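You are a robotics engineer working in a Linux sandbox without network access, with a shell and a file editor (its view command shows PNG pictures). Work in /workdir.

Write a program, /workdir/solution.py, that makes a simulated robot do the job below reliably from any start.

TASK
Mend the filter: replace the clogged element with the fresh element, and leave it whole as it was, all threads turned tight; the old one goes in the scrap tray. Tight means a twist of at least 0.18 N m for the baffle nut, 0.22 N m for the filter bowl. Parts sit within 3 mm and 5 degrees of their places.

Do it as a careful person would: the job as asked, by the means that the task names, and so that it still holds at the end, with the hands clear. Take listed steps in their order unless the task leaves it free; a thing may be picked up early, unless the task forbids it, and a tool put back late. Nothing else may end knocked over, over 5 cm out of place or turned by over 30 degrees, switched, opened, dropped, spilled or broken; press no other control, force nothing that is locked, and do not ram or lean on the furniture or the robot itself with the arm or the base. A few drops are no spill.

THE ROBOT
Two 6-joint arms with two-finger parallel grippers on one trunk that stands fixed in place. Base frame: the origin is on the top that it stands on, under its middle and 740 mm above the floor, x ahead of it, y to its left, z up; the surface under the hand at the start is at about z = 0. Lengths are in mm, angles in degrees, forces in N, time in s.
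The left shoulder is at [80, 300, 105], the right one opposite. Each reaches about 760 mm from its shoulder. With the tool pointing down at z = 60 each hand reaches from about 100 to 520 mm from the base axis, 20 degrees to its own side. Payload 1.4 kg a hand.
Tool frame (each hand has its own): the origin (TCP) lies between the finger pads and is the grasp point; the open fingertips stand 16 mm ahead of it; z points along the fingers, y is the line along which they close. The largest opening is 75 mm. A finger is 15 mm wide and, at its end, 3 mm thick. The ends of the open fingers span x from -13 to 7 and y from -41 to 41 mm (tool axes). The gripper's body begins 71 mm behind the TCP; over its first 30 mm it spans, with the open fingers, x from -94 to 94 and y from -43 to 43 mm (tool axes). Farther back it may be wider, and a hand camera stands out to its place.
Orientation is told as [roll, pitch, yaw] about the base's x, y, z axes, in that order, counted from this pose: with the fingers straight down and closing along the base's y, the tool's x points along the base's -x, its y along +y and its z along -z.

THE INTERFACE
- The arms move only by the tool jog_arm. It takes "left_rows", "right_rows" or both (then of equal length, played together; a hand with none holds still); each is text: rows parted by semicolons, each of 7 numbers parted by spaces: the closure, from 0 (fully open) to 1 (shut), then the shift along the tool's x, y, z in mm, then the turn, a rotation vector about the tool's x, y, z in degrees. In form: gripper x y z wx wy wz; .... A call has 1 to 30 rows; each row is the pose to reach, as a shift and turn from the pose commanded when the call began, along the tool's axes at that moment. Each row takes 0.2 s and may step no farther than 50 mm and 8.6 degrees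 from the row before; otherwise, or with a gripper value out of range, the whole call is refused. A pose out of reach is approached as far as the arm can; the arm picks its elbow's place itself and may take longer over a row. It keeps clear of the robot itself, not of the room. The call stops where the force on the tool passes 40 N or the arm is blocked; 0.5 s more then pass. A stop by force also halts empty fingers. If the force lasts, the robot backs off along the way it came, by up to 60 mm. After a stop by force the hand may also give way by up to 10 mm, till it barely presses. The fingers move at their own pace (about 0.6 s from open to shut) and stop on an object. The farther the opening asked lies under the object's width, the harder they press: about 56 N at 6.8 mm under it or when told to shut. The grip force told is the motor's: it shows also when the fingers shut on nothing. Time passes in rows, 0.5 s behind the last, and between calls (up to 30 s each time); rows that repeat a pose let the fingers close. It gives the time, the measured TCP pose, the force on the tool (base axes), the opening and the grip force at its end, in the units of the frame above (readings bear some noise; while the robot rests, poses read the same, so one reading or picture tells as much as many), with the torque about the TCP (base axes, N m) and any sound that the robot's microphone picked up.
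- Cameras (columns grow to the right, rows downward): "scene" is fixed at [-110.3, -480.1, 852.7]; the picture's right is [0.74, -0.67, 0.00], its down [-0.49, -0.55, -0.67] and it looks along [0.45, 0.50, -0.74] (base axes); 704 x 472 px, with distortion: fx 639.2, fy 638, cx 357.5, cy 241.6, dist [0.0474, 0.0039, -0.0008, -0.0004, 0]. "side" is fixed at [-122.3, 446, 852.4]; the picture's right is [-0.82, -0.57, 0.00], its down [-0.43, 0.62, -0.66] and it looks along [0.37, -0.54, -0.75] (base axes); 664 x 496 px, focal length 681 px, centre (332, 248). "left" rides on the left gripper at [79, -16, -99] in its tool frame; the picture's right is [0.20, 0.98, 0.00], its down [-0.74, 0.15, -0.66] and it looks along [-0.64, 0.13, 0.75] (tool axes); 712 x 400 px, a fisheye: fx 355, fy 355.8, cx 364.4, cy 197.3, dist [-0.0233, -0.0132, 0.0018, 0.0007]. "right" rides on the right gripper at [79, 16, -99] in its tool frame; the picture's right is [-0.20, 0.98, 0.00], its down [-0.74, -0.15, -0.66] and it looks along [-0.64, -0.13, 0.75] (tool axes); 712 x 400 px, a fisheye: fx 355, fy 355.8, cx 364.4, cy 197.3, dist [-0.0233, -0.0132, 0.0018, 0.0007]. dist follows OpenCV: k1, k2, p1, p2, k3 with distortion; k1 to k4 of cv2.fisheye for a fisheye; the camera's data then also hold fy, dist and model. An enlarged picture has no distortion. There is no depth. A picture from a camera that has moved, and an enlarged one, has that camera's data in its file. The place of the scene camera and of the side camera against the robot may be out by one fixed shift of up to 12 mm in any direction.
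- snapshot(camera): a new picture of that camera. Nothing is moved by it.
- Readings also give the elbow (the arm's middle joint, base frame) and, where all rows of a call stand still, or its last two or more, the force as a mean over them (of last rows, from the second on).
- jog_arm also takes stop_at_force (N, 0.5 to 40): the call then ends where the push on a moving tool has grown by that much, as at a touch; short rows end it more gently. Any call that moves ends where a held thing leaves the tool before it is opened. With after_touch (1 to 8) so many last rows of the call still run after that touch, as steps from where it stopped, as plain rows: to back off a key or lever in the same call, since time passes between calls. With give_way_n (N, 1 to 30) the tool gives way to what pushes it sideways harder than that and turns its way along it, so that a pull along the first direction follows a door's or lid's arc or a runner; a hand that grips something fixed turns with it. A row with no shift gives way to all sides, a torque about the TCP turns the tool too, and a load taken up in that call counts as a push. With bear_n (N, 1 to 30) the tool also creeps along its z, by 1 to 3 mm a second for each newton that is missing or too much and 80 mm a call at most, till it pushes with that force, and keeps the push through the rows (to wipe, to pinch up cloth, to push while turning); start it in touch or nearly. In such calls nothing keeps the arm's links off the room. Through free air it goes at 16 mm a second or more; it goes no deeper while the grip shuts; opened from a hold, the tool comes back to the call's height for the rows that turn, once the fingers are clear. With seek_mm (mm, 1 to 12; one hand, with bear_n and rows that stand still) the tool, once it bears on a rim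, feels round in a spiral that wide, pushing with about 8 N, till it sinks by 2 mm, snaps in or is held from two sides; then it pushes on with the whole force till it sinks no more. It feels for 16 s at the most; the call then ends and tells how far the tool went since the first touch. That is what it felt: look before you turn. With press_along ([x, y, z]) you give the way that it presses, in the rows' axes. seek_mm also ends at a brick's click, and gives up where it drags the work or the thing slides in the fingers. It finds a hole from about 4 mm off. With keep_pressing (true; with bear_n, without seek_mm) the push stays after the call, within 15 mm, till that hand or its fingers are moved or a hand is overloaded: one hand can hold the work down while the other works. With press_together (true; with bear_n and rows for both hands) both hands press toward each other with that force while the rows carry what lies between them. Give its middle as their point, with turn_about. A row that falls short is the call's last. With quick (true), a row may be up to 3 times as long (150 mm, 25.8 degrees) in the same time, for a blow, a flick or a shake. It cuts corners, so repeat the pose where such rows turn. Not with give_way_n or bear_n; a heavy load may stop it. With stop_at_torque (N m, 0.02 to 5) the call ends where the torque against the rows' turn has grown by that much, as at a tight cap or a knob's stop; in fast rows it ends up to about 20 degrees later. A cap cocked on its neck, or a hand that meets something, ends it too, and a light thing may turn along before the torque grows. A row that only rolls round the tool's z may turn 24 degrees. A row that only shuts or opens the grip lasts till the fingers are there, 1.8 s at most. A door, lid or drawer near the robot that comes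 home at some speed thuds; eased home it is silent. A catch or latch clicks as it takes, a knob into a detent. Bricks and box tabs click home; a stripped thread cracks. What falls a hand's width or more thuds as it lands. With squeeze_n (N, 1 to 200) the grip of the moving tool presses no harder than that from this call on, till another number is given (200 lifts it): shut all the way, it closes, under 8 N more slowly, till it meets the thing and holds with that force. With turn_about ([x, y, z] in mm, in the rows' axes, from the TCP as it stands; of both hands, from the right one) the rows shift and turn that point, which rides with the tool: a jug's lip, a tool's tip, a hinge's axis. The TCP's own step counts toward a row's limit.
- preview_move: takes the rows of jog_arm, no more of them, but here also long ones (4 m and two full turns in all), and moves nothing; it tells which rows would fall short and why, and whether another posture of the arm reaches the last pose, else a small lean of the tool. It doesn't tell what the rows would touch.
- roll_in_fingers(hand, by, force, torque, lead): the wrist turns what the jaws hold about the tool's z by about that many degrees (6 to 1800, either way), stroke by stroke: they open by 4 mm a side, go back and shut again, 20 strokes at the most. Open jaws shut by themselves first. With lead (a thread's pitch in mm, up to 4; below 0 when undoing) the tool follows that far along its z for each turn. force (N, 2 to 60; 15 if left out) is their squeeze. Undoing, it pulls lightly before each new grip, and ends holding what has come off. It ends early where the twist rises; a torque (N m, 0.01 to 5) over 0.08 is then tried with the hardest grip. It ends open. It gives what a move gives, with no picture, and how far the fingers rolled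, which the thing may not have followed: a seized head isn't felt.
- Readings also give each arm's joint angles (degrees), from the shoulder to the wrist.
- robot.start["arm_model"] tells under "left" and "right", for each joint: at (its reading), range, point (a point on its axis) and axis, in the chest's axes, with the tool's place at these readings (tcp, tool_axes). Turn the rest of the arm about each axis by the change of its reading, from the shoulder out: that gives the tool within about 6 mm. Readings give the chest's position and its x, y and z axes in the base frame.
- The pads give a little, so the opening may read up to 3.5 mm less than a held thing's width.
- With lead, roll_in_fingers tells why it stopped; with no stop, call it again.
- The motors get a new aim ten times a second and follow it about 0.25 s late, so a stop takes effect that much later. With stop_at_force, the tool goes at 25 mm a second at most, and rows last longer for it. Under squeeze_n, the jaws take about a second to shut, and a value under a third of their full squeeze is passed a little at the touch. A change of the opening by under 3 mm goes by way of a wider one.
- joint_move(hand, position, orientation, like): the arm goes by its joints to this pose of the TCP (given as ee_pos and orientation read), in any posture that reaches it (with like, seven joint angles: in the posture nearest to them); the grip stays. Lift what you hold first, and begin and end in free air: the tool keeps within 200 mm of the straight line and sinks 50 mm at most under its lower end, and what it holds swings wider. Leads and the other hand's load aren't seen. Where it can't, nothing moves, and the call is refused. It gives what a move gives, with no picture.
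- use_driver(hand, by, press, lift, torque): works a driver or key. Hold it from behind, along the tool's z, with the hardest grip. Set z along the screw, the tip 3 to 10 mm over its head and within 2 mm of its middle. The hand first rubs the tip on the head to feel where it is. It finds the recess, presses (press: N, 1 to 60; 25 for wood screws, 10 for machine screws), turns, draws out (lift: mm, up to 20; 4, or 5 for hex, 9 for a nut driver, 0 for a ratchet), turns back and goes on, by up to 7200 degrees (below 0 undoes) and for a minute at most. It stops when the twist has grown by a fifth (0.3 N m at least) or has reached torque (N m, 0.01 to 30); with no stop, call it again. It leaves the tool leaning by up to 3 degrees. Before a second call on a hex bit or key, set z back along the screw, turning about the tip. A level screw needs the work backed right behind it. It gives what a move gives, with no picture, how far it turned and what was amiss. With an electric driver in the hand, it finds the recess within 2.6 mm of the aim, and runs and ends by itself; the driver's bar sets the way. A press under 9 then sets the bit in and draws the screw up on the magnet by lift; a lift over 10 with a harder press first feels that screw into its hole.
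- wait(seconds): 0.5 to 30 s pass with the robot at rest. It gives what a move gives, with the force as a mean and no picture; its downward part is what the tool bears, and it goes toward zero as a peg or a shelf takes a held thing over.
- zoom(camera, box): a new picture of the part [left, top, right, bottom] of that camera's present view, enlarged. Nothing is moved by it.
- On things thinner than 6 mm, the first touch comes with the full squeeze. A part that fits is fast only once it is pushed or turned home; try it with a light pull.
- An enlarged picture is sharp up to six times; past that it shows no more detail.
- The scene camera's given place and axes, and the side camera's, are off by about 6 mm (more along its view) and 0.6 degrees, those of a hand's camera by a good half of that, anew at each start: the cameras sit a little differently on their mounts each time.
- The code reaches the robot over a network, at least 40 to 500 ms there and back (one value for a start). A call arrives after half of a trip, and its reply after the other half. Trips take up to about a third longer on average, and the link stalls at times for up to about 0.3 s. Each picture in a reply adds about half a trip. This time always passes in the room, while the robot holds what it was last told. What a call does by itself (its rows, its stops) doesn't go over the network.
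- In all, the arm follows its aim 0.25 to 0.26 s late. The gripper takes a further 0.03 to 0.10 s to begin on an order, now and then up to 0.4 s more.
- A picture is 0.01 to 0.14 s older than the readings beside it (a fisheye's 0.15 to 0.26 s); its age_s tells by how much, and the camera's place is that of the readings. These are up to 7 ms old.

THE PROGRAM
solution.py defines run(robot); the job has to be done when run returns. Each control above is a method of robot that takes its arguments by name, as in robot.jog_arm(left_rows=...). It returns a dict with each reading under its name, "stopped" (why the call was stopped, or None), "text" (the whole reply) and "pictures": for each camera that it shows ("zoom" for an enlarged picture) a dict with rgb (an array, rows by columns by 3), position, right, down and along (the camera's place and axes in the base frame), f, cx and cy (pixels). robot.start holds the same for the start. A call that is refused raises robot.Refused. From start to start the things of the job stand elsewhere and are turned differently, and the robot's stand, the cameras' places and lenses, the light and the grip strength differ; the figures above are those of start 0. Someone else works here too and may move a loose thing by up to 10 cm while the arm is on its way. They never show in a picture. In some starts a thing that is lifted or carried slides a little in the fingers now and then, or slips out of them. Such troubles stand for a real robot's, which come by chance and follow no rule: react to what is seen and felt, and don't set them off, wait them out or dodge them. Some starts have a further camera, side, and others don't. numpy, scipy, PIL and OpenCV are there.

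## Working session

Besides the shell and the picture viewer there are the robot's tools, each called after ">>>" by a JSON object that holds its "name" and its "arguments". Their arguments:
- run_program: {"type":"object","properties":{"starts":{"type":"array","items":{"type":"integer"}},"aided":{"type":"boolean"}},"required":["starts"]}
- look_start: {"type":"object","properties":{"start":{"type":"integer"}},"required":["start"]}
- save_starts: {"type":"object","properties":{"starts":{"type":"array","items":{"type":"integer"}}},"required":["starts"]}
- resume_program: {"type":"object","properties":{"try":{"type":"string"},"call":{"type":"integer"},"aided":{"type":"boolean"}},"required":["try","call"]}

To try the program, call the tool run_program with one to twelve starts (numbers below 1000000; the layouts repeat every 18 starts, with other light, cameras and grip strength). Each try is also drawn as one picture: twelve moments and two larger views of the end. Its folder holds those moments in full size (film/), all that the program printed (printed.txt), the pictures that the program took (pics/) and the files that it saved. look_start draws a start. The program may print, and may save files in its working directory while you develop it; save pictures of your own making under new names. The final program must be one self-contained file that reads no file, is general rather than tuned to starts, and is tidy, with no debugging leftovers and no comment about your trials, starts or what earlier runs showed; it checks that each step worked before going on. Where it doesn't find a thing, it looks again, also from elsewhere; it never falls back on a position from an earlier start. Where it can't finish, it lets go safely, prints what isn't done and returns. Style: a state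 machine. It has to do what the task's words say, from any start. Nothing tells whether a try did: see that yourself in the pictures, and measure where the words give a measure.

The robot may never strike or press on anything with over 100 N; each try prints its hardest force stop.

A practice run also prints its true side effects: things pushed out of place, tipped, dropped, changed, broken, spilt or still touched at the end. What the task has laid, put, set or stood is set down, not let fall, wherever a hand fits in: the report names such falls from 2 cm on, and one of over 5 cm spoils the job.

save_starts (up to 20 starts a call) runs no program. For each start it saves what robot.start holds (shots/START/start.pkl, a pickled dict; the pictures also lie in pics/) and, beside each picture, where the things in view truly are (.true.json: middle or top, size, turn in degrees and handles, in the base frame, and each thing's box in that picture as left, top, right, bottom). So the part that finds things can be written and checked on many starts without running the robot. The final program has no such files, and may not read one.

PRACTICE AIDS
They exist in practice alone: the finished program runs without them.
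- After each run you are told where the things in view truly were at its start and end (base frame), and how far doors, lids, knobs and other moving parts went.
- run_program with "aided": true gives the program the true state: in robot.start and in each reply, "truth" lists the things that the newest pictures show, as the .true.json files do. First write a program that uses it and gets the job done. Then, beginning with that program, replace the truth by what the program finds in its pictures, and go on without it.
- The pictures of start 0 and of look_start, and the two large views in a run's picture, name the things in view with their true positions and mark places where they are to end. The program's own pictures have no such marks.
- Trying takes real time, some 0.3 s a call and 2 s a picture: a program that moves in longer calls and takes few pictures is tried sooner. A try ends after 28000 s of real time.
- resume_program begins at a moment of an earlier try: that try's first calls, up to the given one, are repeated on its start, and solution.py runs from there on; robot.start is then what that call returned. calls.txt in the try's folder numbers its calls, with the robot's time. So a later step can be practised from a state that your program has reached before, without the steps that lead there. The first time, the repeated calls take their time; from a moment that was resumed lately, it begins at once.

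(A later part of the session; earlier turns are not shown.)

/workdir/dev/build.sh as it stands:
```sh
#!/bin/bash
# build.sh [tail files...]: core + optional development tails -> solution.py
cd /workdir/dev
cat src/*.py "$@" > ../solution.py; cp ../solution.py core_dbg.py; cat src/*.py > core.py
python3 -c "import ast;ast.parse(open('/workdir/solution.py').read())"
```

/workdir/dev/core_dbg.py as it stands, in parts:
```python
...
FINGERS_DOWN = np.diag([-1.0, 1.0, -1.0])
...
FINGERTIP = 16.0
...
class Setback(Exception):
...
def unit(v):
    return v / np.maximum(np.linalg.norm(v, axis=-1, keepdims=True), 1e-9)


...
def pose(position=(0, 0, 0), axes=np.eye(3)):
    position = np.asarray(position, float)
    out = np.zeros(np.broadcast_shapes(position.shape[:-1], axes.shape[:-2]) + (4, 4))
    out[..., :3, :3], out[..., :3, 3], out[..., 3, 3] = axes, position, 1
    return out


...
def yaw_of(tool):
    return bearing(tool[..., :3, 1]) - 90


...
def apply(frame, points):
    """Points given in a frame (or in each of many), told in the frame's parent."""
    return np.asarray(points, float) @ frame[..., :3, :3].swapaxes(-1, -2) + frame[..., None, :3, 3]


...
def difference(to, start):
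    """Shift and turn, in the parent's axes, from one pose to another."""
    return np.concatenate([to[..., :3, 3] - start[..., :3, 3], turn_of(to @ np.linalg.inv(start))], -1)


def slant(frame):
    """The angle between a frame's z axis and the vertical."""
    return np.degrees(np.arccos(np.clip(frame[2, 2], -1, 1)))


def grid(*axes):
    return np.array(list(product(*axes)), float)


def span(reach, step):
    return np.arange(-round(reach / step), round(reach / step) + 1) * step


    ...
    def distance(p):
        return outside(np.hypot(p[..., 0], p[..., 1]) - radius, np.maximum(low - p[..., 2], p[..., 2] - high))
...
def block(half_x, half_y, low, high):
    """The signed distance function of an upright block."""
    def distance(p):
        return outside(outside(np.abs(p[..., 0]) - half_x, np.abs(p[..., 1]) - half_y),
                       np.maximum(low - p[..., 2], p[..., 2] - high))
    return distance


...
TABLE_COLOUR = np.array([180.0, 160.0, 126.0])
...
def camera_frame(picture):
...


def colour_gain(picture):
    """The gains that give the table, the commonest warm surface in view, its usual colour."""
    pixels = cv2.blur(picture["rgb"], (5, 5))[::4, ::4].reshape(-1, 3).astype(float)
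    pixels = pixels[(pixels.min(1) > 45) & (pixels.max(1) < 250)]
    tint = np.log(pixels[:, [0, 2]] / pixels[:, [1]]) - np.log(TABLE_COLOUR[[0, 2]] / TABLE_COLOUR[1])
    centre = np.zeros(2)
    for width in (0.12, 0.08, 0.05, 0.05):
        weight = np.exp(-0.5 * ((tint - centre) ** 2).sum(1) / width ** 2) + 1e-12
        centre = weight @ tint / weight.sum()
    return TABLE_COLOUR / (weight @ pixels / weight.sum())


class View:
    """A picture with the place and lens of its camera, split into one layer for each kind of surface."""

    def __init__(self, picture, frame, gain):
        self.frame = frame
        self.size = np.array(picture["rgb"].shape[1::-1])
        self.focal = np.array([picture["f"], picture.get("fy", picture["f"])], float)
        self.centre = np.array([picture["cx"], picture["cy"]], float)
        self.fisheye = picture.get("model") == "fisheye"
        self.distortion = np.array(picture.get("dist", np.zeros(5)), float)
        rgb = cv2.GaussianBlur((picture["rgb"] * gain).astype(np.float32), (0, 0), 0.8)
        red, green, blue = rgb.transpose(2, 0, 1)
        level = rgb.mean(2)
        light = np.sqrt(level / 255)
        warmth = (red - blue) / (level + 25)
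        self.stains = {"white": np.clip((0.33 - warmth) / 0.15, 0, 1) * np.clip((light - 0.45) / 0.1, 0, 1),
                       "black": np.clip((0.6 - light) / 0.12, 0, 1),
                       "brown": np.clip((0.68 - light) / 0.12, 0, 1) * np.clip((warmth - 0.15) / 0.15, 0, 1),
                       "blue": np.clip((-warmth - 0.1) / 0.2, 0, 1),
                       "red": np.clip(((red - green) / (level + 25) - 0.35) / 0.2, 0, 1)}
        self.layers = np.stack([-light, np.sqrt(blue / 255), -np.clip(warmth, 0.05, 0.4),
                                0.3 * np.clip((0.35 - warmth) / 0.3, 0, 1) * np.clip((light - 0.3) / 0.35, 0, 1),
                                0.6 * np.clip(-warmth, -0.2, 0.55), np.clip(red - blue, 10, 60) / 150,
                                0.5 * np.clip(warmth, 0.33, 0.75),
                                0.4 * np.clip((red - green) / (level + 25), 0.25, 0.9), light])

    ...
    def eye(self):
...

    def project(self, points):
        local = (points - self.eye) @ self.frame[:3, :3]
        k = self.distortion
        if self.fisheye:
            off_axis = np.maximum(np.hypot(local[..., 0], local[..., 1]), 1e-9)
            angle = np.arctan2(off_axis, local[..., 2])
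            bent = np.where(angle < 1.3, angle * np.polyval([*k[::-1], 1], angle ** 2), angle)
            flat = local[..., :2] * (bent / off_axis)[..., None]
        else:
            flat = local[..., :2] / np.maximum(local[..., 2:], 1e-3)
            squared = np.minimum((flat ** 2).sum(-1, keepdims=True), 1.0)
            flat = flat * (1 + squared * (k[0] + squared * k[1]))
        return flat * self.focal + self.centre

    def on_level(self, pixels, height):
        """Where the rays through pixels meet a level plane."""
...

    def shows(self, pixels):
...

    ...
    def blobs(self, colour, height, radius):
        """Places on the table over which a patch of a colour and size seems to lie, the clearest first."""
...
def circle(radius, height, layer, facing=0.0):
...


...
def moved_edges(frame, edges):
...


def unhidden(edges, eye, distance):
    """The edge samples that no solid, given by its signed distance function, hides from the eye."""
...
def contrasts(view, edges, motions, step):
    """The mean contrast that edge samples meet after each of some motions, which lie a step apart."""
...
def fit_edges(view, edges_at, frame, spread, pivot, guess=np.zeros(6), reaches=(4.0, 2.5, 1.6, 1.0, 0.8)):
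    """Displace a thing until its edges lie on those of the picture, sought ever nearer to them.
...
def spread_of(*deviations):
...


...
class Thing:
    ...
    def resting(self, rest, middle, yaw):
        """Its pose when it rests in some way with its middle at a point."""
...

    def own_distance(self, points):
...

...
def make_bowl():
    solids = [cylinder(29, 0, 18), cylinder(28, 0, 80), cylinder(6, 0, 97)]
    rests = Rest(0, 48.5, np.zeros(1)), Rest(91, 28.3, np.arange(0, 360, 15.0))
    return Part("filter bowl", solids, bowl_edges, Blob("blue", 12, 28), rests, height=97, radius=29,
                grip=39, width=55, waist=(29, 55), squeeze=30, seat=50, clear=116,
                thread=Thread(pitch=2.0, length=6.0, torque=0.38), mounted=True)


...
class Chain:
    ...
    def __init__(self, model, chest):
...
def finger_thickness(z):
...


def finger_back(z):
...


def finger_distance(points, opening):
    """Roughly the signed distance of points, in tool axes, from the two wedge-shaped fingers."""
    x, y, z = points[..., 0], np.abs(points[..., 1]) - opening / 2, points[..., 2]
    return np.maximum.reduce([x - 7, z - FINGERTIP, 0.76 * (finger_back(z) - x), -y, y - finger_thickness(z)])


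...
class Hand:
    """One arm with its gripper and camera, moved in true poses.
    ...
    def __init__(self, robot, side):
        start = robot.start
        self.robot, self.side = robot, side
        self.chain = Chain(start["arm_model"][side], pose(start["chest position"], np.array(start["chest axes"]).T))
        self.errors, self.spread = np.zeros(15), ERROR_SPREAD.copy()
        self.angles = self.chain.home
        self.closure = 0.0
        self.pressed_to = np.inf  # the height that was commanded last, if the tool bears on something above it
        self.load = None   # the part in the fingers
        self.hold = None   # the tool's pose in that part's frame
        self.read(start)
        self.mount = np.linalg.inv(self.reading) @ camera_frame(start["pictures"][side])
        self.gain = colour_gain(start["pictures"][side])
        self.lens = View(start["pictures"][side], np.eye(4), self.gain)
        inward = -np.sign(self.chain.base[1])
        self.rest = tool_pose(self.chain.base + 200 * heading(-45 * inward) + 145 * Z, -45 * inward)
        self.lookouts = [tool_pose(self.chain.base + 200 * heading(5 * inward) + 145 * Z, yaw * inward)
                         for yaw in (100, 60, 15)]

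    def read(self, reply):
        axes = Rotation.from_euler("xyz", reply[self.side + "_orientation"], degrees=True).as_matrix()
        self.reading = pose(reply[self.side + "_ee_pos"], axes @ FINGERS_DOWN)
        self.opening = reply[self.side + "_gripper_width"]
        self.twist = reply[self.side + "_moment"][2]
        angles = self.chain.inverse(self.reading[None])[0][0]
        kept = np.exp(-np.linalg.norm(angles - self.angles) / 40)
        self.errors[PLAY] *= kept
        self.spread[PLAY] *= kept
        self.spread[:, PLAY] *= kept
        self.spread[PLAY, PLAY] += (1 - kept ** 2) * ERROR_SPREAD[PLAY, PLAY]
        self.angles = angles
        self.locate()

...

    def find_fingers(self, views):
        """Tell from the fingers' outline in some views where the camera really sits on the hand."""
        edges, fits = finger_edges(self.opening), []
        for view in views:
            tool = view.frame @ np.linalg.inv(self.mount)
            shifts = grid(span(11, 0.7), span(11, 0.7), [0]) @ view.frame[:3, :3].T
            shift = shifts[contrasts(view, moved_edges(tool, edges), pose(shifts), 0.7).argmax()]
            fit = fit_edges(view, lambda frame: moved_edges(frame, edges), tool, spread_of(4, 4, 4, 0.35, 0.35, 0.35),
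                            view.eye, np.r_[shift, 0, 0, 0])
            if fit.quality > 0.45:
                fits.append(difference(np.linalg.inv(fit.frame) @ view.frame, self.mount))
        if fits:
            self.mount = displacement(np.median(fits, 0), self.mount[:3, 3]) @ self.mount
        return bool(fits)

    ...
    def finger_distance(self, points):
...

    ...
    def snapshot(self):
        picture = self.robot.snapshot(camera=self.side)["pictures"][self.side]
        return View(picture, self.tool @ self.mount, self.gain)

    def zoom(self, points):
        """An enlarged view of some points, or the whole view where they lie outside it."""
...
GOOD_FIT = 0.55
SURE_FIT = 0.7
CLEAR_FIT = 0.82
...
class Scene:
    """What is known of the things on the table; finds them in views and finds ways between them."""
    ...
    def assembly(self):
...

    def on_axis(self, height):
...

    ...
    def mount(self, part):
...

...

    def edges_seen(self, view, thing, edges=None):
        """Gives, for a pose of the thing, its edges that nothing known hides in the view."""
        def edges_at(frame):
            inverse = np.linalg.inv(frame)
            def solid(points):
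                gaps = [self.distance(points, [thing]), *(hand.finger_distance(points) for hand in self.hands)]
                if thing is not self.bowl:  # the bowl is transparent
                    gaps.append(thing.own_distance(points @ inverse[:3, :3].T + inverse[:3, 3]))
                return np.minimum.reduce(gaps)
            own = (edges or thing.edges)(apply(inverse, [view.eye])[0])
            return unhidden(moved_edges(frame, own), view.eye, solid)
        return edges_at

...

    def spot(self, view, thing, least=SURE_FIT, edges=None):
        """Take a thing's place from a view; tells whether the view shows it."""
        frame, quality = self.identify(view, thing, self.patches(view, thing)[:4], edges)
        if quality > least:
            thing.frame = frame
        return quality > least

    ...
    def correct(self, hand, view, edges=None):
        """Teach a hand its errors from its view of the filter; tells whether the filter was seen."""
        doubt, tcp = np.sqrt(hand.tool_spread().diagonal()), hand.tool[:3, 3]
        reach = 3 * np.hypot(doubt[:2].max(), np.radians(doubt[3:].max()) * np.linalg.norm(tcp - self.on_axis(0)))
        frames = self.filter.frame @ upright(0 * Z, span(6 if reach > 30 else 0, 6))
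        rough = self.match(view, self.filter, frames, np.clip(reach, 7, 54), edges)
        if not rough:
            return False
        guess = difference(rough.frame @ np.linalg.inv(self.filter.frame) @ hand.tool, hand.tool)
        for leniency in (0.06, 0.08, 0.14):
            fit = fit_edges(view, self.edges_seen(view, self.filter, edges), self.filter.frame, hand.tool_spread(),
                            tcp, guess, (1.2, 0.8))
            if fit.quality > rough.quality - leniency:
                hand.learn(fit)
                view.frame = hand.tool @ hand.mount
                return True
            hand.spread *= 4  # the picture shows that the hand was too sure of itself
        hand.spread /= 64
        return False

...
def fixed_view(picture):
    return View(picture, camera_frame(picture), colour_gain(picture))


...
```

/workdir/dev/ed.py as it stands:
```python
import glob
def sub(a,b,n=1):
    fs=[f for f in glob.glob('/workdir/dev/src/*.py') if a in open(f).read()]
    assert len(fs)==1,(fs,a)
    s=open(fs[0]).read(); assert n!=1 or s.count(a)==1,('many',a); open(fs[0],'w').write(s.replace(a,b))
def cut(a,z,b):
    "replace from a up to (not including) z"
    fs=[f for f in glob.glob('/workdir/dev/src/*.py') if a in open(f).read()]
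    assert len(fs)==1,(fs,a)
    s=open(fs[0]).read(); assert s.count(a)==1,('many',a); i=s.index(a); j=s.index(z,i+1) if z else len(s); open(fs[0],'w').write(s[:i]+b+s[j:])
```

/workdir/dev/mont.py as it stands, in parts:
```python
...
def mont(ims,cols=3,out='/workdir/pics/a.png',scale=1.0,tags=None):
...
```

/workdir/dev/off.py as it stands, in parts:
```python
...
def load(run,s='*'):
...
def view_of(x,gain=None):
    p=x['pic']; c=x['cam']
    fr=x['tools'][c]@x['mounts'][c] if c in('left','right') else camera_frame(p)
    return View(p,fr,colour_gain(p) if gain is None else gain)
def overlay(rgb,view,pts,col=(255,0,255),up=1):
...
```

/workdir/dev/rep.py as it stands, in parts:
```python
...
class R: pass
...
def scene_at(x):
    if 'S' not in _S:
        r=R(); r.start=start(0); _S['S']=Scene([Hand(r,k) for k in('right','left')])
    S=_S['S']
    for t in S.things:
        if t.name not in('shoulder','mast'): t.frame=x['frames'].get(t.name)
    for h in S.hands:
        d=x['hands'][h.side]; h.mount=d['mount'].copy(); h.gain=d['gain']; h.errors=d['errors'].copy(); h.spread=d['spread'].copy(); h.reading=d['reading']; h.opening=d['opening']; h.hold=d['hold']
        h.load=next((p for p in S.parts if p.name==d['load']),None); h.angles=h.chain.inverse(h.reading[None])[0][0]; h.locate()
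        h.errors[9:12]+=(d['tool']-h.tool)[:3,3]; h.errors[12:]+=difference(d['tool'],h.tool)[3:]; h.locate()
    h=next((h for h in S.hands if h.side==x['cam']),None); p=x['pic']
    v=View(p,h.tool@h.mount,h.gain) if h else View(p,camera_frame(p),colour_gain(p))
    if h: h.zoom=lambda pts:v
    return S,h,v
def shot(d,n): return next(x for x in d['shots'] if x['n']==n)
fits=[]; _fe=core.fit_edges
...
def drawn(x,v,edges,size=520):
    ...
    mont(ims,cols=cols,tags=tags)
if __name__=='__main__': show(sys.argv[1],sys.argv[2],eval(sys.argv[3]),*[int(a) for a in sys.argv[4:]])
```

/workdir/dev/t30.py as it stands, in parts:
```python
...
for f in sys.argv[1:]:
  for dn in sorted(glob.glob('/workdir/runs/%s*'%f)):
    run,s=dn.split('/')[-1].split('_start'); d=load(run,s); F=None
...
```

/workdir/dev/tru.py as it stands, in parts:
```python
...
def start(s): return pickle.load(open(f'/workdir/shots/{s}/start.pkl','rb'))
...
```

View /workdir/pics/a.png

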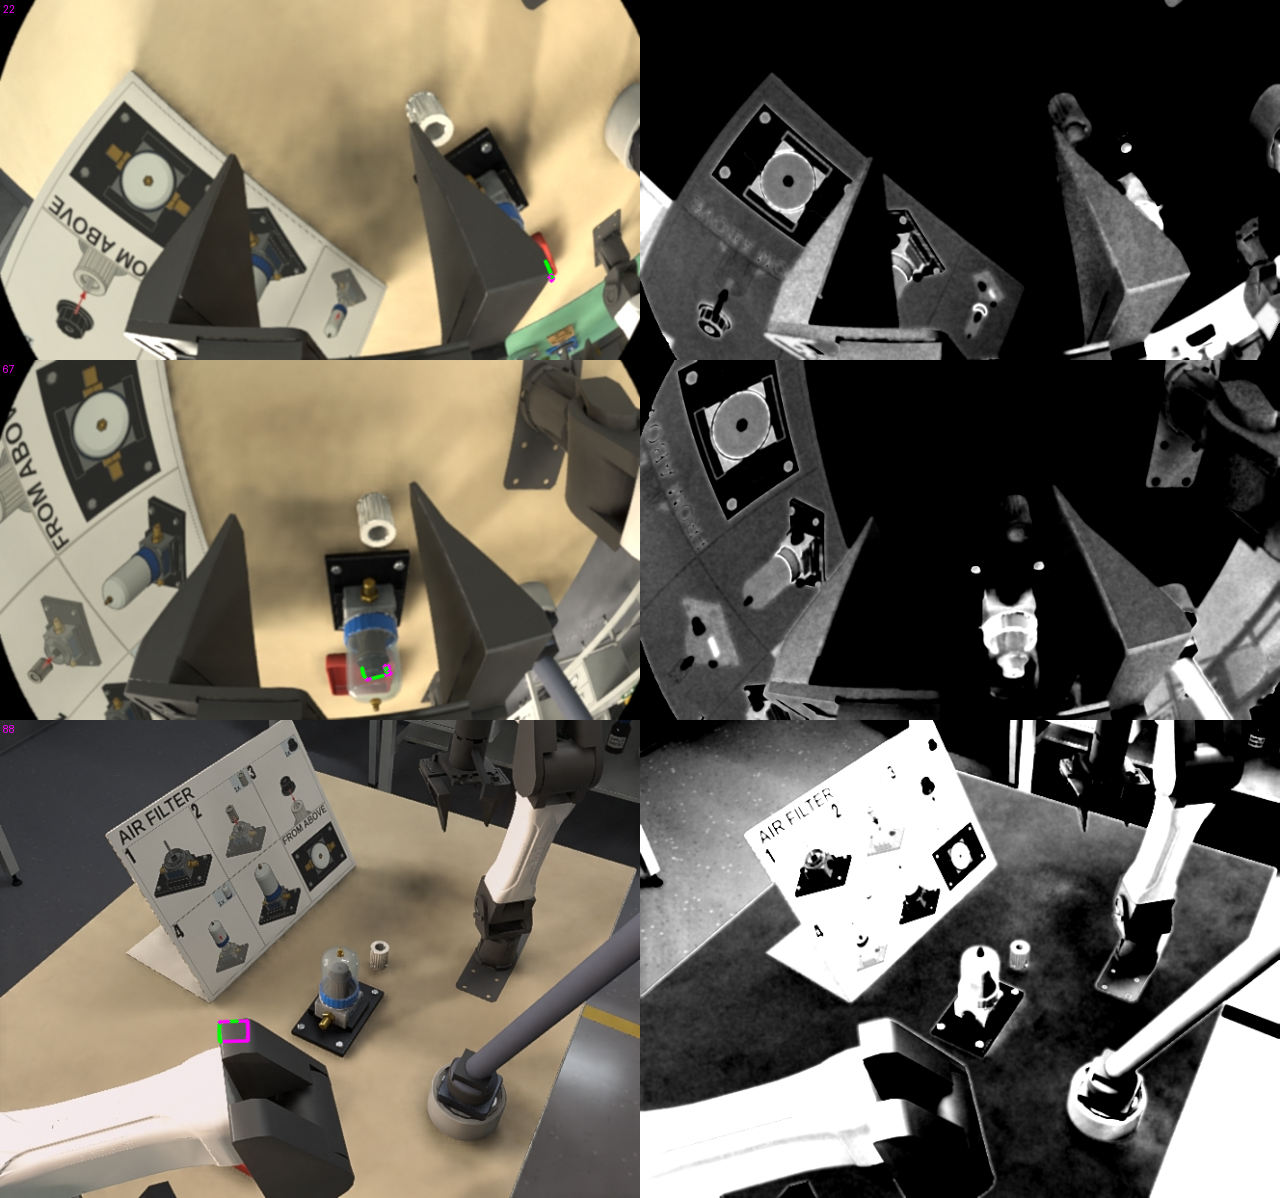

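```bash
cd /workdir/dev; python3 t31.py 30 55 '[238,241,244]'; cp ../pics/a.png ../pics/b.png; python3 - <<'E'
from rep import *
d=load('030',67); ims=[];tags=[]
for n in (43,46,49,52):
    x=shot(d,n); S,h,v=scene_at(x); del fits[:]; fr=v.frame.copy(); print(n,h.gain.round(2)*100,S.correct(h,v,whole_filter_edges),[(round(f.quality,2),f.count) for f,_ in fits]); v.frame=fr
    ims.append(drawn(x,v,fits[-1][1] if fits else None,640)); tags.append(str(n))
mont(ims,cols=2,tags=tags)
E
ls /workdir/runs/030_start69/ /workdir/runs/030_start69/pics | head -20
```

```text
238 true [463.0, -137.0, 20.0] gain [131. 122. 115.] filter [ 275.8 -120.3    0. ] leaflet [ 618.1 -146.1    0. ] 2.0 [621.0, -136.0, 133.0]
  blobs [[520.0, -153.0], [397.0, -246.0], [532.0, -300.0], [286.0, -114.0], [-20.0, 324.0], [409.0, 264.0], [370.0, 276.0], [250.0, -120.0]]
  patches [[520.0, -153.0], [-20.0, 324.0], [409.0, 264.0], [370.0, 276.0], [88.0, 147.0], [7.0, 210.0]]
  -> 0.6268656716417911 (array([-35.8, 343. ,  15. ]), np.float64(89.99999999999999))
  fits [([371.0, 261.0, 19.0], 0, np.float64(0.5), 12), ([371.0, 261.0, 19.0], 0, np.float64(0.46), 11), ([371.0, 261.0, 19.0], 0, np.float64(0.46), 11), ([-36.0, 343.0, 17.0], 90, np.float64(0.57), 38), ([-36.0, 343.0, 17.0], 90, np.float64(0.57), 39), ([-36.0, 343.0, 17.0], 90, np.float64(0.63), 42), ([427.0, 307.0, 19.0], 91, np.float64(0.48), 20), ([428.0, 307.0, 19.0], 91, np.float64(0.45), 19), ([427.0, 307.0, 19.0], 91, np.float64(0.48), 20)]
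241 true [463.0, -137.0, 20.0] gain [131. 122. 115.] filter [ 275.8 -120.3    0. ] leaflet [ 618.1 -146.1    0. ] 2.0 [621.0, -136.0, 133.0]
  blobs [[559.0, 216.0], [292.0, -120.0], [25.0, -75.0], [526.0, -312.0], [130.0, 387.0], [49.0, 411.0], [445.0, -165.0], [-20.0, 288.0]]
  patches [[559.0, 216.0], [25.0, -75.0], [526.0, -312.0], [130.0, 387.0], [49.0, 411.0], [445.0, -165.0]]
  -> 0.0 False
  fits [([540.0, -297.0, 16.0], 90, np.float64(0.53), 17), ([540.0, -297.0, 16.0], 90, np.float64(0.53), 17), ([540.0, -297.0, 16.0], 90, np.float64(0.53), 17), ([112.0, 429.0, 18.0], 90, np.float64(0.77), 24), ([112.0, 429.0, 18.0], 90, np.float64(0.77), 24), ([112.0, 429.0, 18.0], 90, np.float64(0.77), 24)]
244 true [463.0, -137.0, 20.0] gain [131. 122. 115.] filter [ 275.8 -120.3    0. ] leaflet [ 618.1 -146.1    0. ] 2.0 [621.0, -136.0, 133.0]
  blobs [[508.0, -60.0], [34.0, -66.0], [298.0, -123.0], [28.0, -9.0], [373.0, -279.0], [334.0, -276.0], [85.0, 249.0], [523.0, -249.0]]
  patches [[508.0, -60.0], [34.0, -66.0], [523.0, -249.0], [58.0, 153.0], [82.0, 150.0], [322.0, -42.0]]
  -> 0.8333333333333334 (array([ 533.9, -251.5,   15. ]), np.float64(89.99999999999999))
  fits [([534.0, -252.0, 14.0], 90, np.float64(0.83), 40), ([534.0, -252.0, 14.0], 90, np.float64(0.83), 40), ([534.0, -252.0, 14.0], 90, np.float64(0.83), 40)]
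43 [93. 83. 74.] False [(np.float64(0.24), 44)]
46 [93. 83. 74.] False [(0.0, 0)]
49 [93. 83. 74.] True [(np.float64(0.68), 41), (np.float64(0.75), 44), (np.float64(0.72), 43), (np.float64(0.86), 63)]
52 [93. 83. 74.] False [(np.float64(0.38), 29), (np.float64(0.36), 28), (np.float64(0.31), 30)]
/workdir/runs/030_start69/:
calls.txt
film
film.png
log.pkl
log.txt
pics
printed.txt
solution.py

/workdir/runs/030_start69/pics:
000_left.json
000_left.png
000_right.json
000_right.png
000_scene.json
000_scene.png
000_side.json
000_side.png
014_zoom.json
```

View /workdir/pics/b.png

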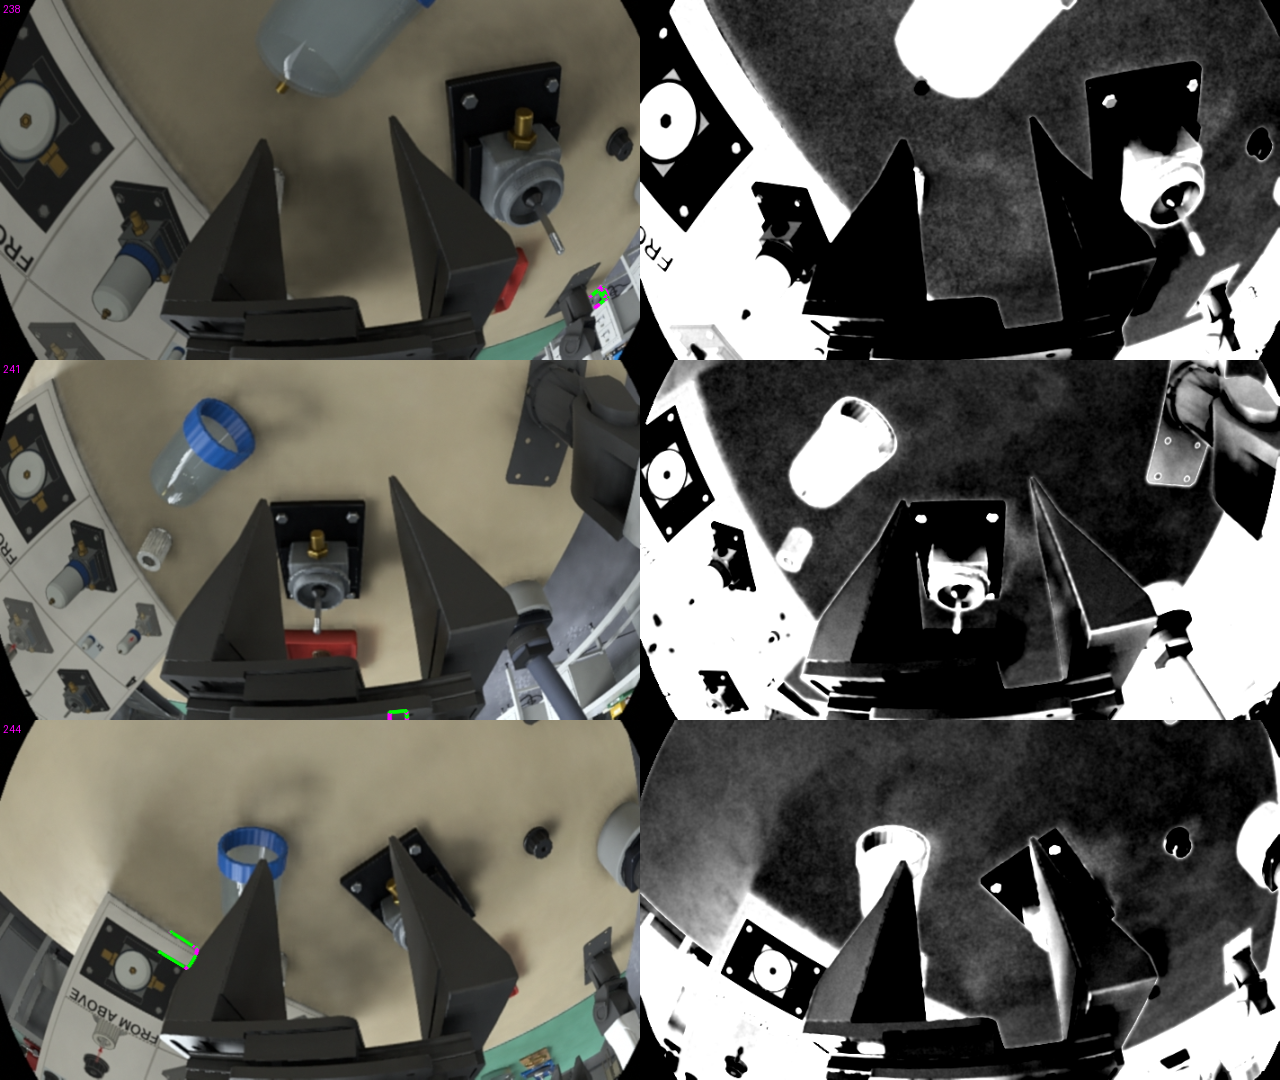

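View /workdir/pics/a.png

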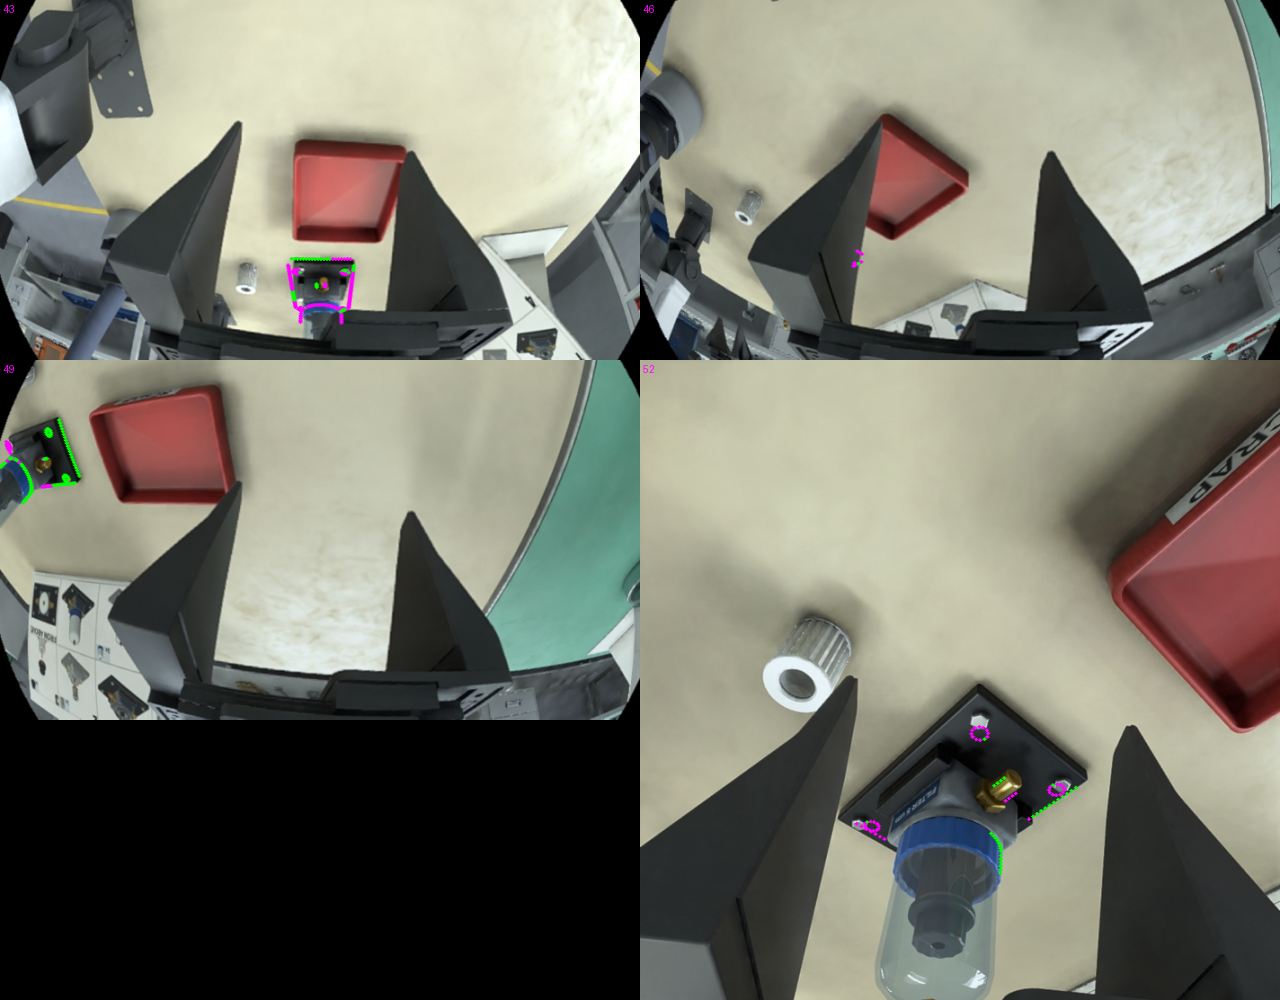

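```bash
cd /workdir/dev; cp -r src src_030; python3 - <<'E'
from ed import *
cut("def colour_gain(picture):","class View:","")
sub('''    def __init__(self, picture, frame, gain):
        self.frame = frame''','''    def __init__(self, picture, frame, gain=None):
        self.frame = frame''')
sub('''        rgb = cv2.GaussianBlur((picture["rgb"] * gain).astype(np.float32), (0, 0), 0.8)
''','''        self.gain = self.white_balance(picture["rgb"]) if gain is None else gain
        rgb = cv2.GaussianBlur((picture["rgb"] * self.gain).astype(np.float32), (0, 0), 0.8)
''')
sub('''    def project(self, points):''','''    def white_balance(self, rgb):
        """The gains that give the table, the commonest surface in front of the robot, its usual colour."""
        pixels = grid(*(range(0, size, 4) for size in self.size)).astype(int)
        places = self.on_level(pixels, 0)
        pixels = pixels[self.shows(pixels) & (np.abs(places - 230 * X) < [160, 420, np.inf]).all(1)]
        colours = cv2.blur(rgb, (5, 5))[pixels[:, 1], pixels[:, 0]].astype(float)
        colours = colours[(colours.min(1) > 35) & (colours.max(1) < 250)]
        if len(colours) < 100:
            return np.ones(3)
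        tints = np.log(colours[:, [0, 2]] / colours[:, [1]])
        centre = np.median(tints[np.argsort(tints @ [-1, 1])[:len(tints) * 2 // 3]], 0)
        for _ in range(3):
            weights = np.exp(-0.5 * ((tints - centre) ** 2).sum(1) / 0.05 ** 2) + 1e-12
            centre = weights @ tints / weights.sum()
        return TABLE_COLOUR / (weights @ colours / weights.sum())

    def project(self, points):''')
sub('''        self.gain = colour_gain(start["pictures"][side])
        self.lens = View(start["pictures"][side], np.eye(4), self.gain)
''','''        self.lens = View(start["pictures"][side], np.eye(4), np.ones(3))
        self.gains = []    # the white balances of its wide views
''')
sub('''        return View(picture, self.tool @ self.mount, self.gain)

    def zoom''','''        view = View(picture, self.tool @ self.mount)
        self.gains.append(view.gain)
        return view

    def zoom''')
sub('''        return View(picture, self.tool @ self.mount, self.gain)''','''        return View(picture, self.tool @ self.mount, np.median(self.gains, 0) if self.gains else None)''')
sub("View(picture, camera_frame(picture), colour_gain(picture))","View(picture, camera_frame(picture))")
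# the gripper's body hides things too
sub('''    """Roughly the signed distance of points, in tool axes, from the two wedge-shaped fingers."""
    x, y, z = points[..., 0], np.abs(points[..., 1]) - opening / 2, points[..., 2]
    return np.maximum.reduce([x - 7, z - FINGERTIP, 0.76 * (finger_back(z) - x), -y, y - finger_thickness(z)])
''','''    """Roughly the signed distance of points, in tool axes, from the two wedge-shaped fingers and their rail."""
    x, y, z = points[..., 0], np.abs(points[..., 1]) - opening / 2, points[..., 2]
    fingers = np.maximum.reduce([x - 7, z - FINGERTIP, 0.76 * (finger_back(z) - x), -y, y - finger_thickness(z), -90 - z])
    return np.minimum(fingers, block(51, 46, -110, -63)(points + 43 * X))
''')
E
python3 - <<'E'
import sys; sys.path.insert(0,'/workdir/dev')
import os; os.chdir('/workdir/dev'); os.system('./build.sh')
E
sed -i 's/colour_gain(p) if gain is None else gain/gain/' off.py; sed -i 's/h.gain=d\[.gain.\];/h.gain=d["gain"];/; s/View(p,camera_frame(p),colour_gain(p))/View(p,camera_frame(p))/' rep.py
python3 - <<'E'
import os; os.chdir('/workdir/dev')
from rep import *
ims=[];tags=[]
for run,s,n in (('030',67,46),('030',67,49),('030',55,238),('030',69,25)):
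    d=load(run,s); x=shot(d,n); S,h,v=scene_at(x)
    px=grid(range(0,712,5),range(0,400,5)); P=v.on_level(px,0); dirs=unit(P-v.eye)
    hid=h.finger_distance(v.eye+dirs[:,None]*np.arange(50,170,4.)[:,None]).min(1)<-0.7
    im=x['pic']['rgb'].copy()
    for p in px[hid].astype(int): cv2.circle(im,tuple(p),1,(255,0,255),-1)
    ims.append(cv2.resize(im,(640,360))); tags.append(str(n))
mont(ims,cols=2,tags=tags)
E
```

```text
(no output)
```

View /workdir/pics/a.png

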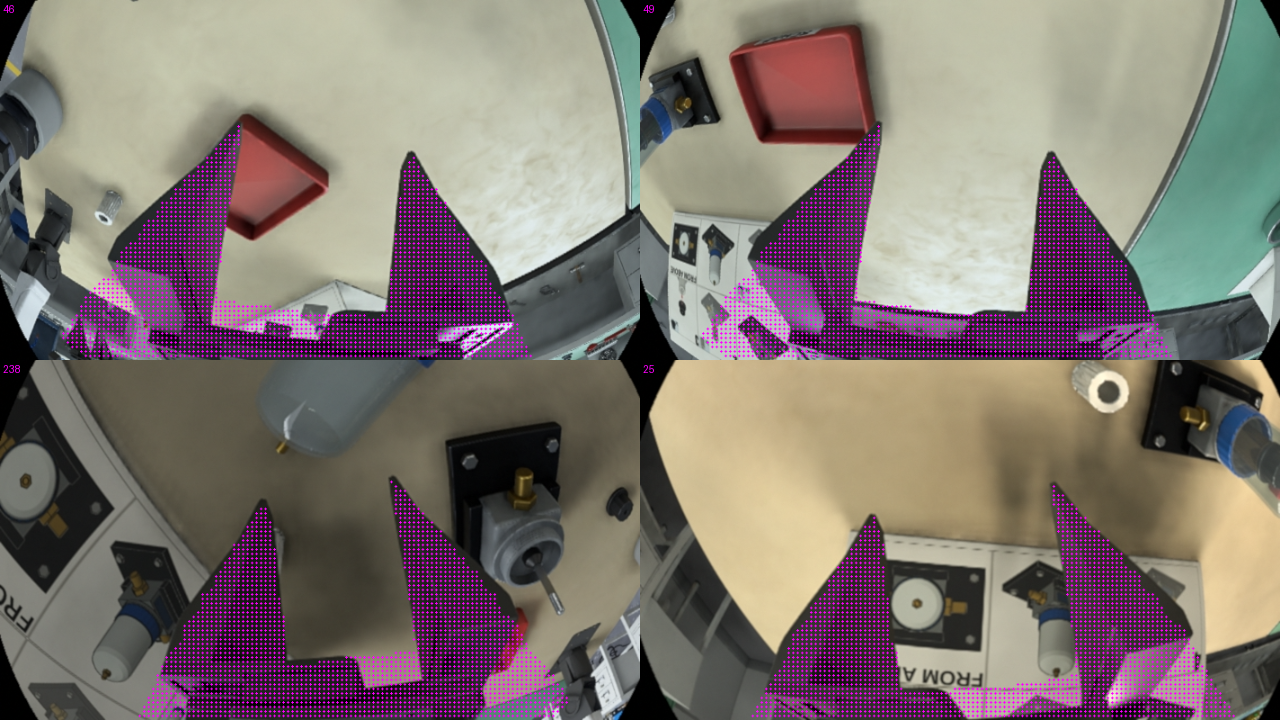

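```bash
cd /workdir/dev; python3 - <<'E'
from ed import *
cut('''    def edges_seen(self, view, thing, edges=None):''','''    def spot(self, view''','''    def cover(self, points, thing):
        """The signed distance of points from all that is known and could hide a thing."""
        return np.minimum.reduce([self.distance(points, [thing]), *(hand.finger_distance(points) for hand in self.hands)])

    def edges_seen(self, view, thing, edges=None):
        """Gives, for a pose of the thing, its edges that nothing known hides in the view."""
        def edges_at(frame):
            inverse = np.linalg.inv(frame)
            def solid(points):
                if thing is self.bowl:  # it is transparent
                    return self.cover(points, thing)
                return np.minimum(self.cover(points, thing), thing.own_distance(points @ inverse[:3, :3].T + inverse[:3, 3]))
            own = (edges or thing.edges)(apply(inverse, [view.eye])[0])
            return unhidden(moved_edges(frame, own), view.eye, solid)
        return edges_at

    def match(self, view, thing, frames, reach, edges=None, across=False):
        """Fit a thing that has about one of some poses, give or take a reach on the table or across the view."""
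        edges_at = self.edges_seen(view, thing, edges)
        step = max(reach / 9, 1.5)
        shifts = grid(span(reach, step), span(reach, step), [0])
        if across:
            shifts = shifts @ np.linalg.svd([view.eye - frames[0][:3, 3]])[2][::-1]
        best, start = 0.0, None
        for frame in frames:
            seen = edges_at(frame)
            if len(seen) >= 15:
                scores = contrasts(view, seen, pose(shifts), step) * np.sqrt(len(seen))
                if scores.max() > best:
                    best, start = scores.max(), pose(shifts[scores.argmax()]) @ frame
        if start is None:
            return None
        fit = None
        for nearer in (0, 1, -1):
            guess = np.r_[nearer * 0.03 * (view.eye - start[:3, 3]), 0, 0, 0]
            trial = fit_edges(view, edges_at, start, spread_of(8, 8, 5, 2, 2, 4), start[:3, 3], guess)
            fit = trial if fit is None or trial.count > fit.count else fit
            if not 0.25 < fit.quality < 0.85:
                break
        return fit if fit.quality > GOOD_FIT and fit.count >= 25 else None

    def patches(self, view, thing):
        """Places on the table where a view shows a patch like the thing's that nothing known accounts for."""
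        spots = view.blobs(*thing.blob)
        spots = spots[self.distance(spots + 8 * Z, [thing]) > 3]
        marks = spots + thing.blob.height * Z
        rays = marks[:, None] + (view.eye - marks)[:, None] * np.linspace(0, 1, 120)[:, None]
        spots = spots[self.cover(rays, thing).min(1) > (0 if thing in self.parts else -25)]
        return [spot for spot in spots if all(np.linalg.norm(spot - other) > 30 for other in self.ruled_out[thing])]

    def identify(self, view, thing, spots, edges=None):
        """The pose of a thing whose patch lies over one of some spots, and the quality of that fit."""
        best, found = 0.0, (None, 0.0)
        for rest in thing.rests:
            frames = thing.resting(rest, rest.level * Z, rest.yaws)
            marks = apply(frames, [thing.blob.height * Z])[:, 0]
            for spot in spots:
                ray = spot + thing.blob.height * Z - view.eye
                shifts = view.eye + ray * (marks[:, 2:] - view.eye[2]) / ray[2] - marks
                fit = self.match(view, thing, pose(shifts) @ frames, thing.blob.radius, edges)
                merit = fit and (fit.quality - 0.08 * bool(rest.slant)) * fit.count ** 0.2
                if fit and merit > best:
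                    middle = apply(fit.frame, [thing.height / 2 * Z])[0] * [1, 1, 0] + rest.level * Z
                    if self.distance(middle, [thing]) > min(thing.blob.radius, rest.level) / 2:
                        best, found = merit, (thing.resting(rest, middle, yaw_of(fit.frame)), fit.quality)
            if found[1] > CLEAR_FIT:
                break
        return found

''')
sub('''        rough = self.match(view, self.filter, frames, np.clip(reach, 7, 54), edges)
        if not rough:
            return False
''','''        rough = None
        for farther in np.unique(np.clip([reach, 3 * reach], 7, 54)):
            trial = self.match(view, self.filter, frames, farther, edges, across=True)
            rough = trial if trial and not (rough and rough.count > trial.count) else rough
            if rough and rough.quality > SURE_FIT:
                break
        if not rough:
            return False
''')
E
./build.sh
cat > t32.py <<'E'
"replay the survey of logged runs with the present code"
from rep import *
import sys,glob
def replay(dn):
    run,s=dn.split('/')[-1].split('_start'); d=load(run,s); sh=[x for x in d['shots'] if x['stack'][0]=='SURVEY']
    last=sh[-1]; r=R(); r.start=start(0); S=Scene([Hand(r,k) for k in('right','left')]); S.leaflet.frame=sh[0]['frames']['leaflet']
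    for h in S.hands: h.mount=last['hands'][h.side]['mount']
    out=[]; T=last['truth']; F=np.array([*T['filter bowl']['centre'][:2],0.]); G={}
    for i,x in enumerate(sh):
        for h in S.hands:
            e=x['hands'][h.side]; R_=Rotation.from_matrix(e['reading'][:3,:3]@FINGERS_DOWN).as_euler('xyz',degrees=True)
            h.read({h.side+'_orientation':R_,h.side+'_ee_pos':e['reading'][:3,3],h.side+'_gripper_width':e['opening'],h.side+'_moment':[0,0,0]})
        h=next((h for h in S.hands if h.side==x['cam']),None)
        if h is None or 'find_fingers' in x['stack']: continue
        p=x['pic']
        if p.get('model')=='fisheye':
            v=View(p,h.tool@h.mount); h.gains.append(v.gain)
            if S.filter.frame is None:
                if not S.spot(v,S.filter,GOOD_FIT,whole_filter_edges): out.append('nofilter'); continue
                for q in S.assembly()[1:]: S.mount(q)
            ok=S.correct(h,v,whole_filter_edges); t='%s%d%s'%(h.side[0],x['n'],'+' if ok else '-')
            for th in (S.tray,S.fresh):
                keep=th.frame; th.frame=None
                if S.spot(v,th):
                    e=np.linalg.norm((th.middle-S.on_axis(0)-(np.array(T[th.name]['centre'])-F))[:2]); t+=' %s%.0f%s%s'%(th.name[0],e,'L' if slant(th.frame)>45 else '','!!' if e>22 else '')
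                if keep is not None: th.frame=keep
            out.append(t)
        elif h.gains and 'find' not in x['stack']:
            v=View(p,h.tool@h.mount,np.median(h.gains,0)); b=h.tool; ok=S.correct(h,v,whole_filter_edges); out.append('z%s'%('%.0f'%np.linalg.norm(difference(h.tool,b)[:3]) if ok else '--'))
    print(run,s,' | '.join(out),'|| gainspread',[(np.ptp(np.log(np.array(h.gains)[:,0]/np.array(h.gains)[:,2]))*100).round() for h in S.hands if h.gains],flush=True)
from multiprocessing import Pool
if __name__=='__main__':
    Pool(2).map(replay,[dn for f in sys.argv[1:] for dn in sorted(glob.glob('/workdir/runs/%s*'%f))],1)
E
export OMP_NUM_THREADS=1 OPENBLAS_NUM_THREADS=1; time python3 t32.py 030 2>&1 | sed 's/np.float64//g'
```

```text
030 54 r18+ f6 | r21+ | r24+ | z5 | z2 | z2 | l46+ s1 f0 | l49- s2 | l52+ s5 f0 | z9 | z3 | z2 || gainspread [(0.0), (1.0)]
030 55 r15+ f4 | r18+ f4 | r21+ s3 f4 | z4 | z2 | z2 | l43+ s2 | l46- s4 | l49+ s9 | z9 | z4 | z3 || gainspread [(1.0), (2.0)]
030 56 r17+ | r20+ f4 | r23+ | z6 | z2 | z3 | l49+ s7 | l52+ s5 | l58+ s5 | z4 | z2 || gainspread [(1.0), (1.0)]
030 60 r15+ | r18+ f5 | r21+ f3 | z7 | z2 | z3 | l43+ s6 | l46- s5 | l49+ s5 | z8 | z3 | z2 || gainspread [(1.0), (3.0)]
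030 65 r15+ f3 | r18+ f4 | r21+ | z7 | z2 | z3 | l46+ s4 | l49+ s3 | l52- s3 | z10 | z4 || gainspread [(1.0), (1.0)]
030 61 r15+ | r18+ f7 | r21+ | z6 | z2 | z2 | l43+ s10 | l46- s11 | l49+ | z8 | z4 | z2 | r66+ | r69+ f7 | r72+ | l79+ s12 | l82- s14 | l85+ s13 || gainspread [(1.0), (1.0)]
030 66 r18+ f4 | r21+ f6 | r24+ | z8 | z1 | z4 | l47+ s3 | l50+ s3 f11 | l53+ s4 | z0 | z3 | z1 || gainspread [(1.0), (1.0)]
030 68 r15+ s9 | r18+ | r21+ | z5 | z2 | z3 | l45+ s3 | l48+ s5 f1 | l51+ s7 f2 | z5 | z3 | z3 || gainspread [(1.0), (0.0)]
030 67 r15+ f4 | r18+ f4 | r21+ f7 | z6 | z3 | z3 | l43+ s12 f1 | l46- s12 f3 | l49+ s13 | z14 | z3 | z2 | z2 | z1 | z1 | r76+ f5 | r79+ f5 | r82+ f454L!! | z1 | z2 | z2 | z-- | z-- | z1 | l104+ s12 f16 | l107- s15 | l110+ s13 | z1 | z4 | z2 || gainspread [(1.0), (1.0)]
030 70 r15+ | r18+ f4 | r21+ | z6 | z3 | z2 | l43+ s6 | l46- s9 | l49+ | z4 | z4 | z2 || gainspread [(2.0), (1.0)]
030 71 r15+ f13 | r18+ | r21+ f379L!! | z4 | z2 | z2 | l43+ s7 | l46- s5 | l49+ s4 | z4 | z5 | z2 || gainspread [(1.0), (1.0)]
030 69 r19+ s15 f9 | r22+ f7 | r25+ f6 | z4 | z2 | z2 | l49+ s9 | l52+ s10 | l55+ s10 | z8 | z3 | r67+ s14 f9 | r70+ s15 f7 | r73+ f6 | l78+ s10 | l81+ s10 | l84+ s10 | z1 | z0 | z1 | r125+ s15 f9 | r128+ s12 f7 | r131+ f6 | z2 | z2 | z2 | z-- | z-- | z1 | l153+ s11 | l156+ s11 | l159+ s10 | z2 | z2 | r171+ s10 f9 | r174+ s11 f7 | r177+ f6 || gainspread [(2.0), (1.0)]
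real	6m59.147s
user	13m23.353s
sys	0m2.544s
```

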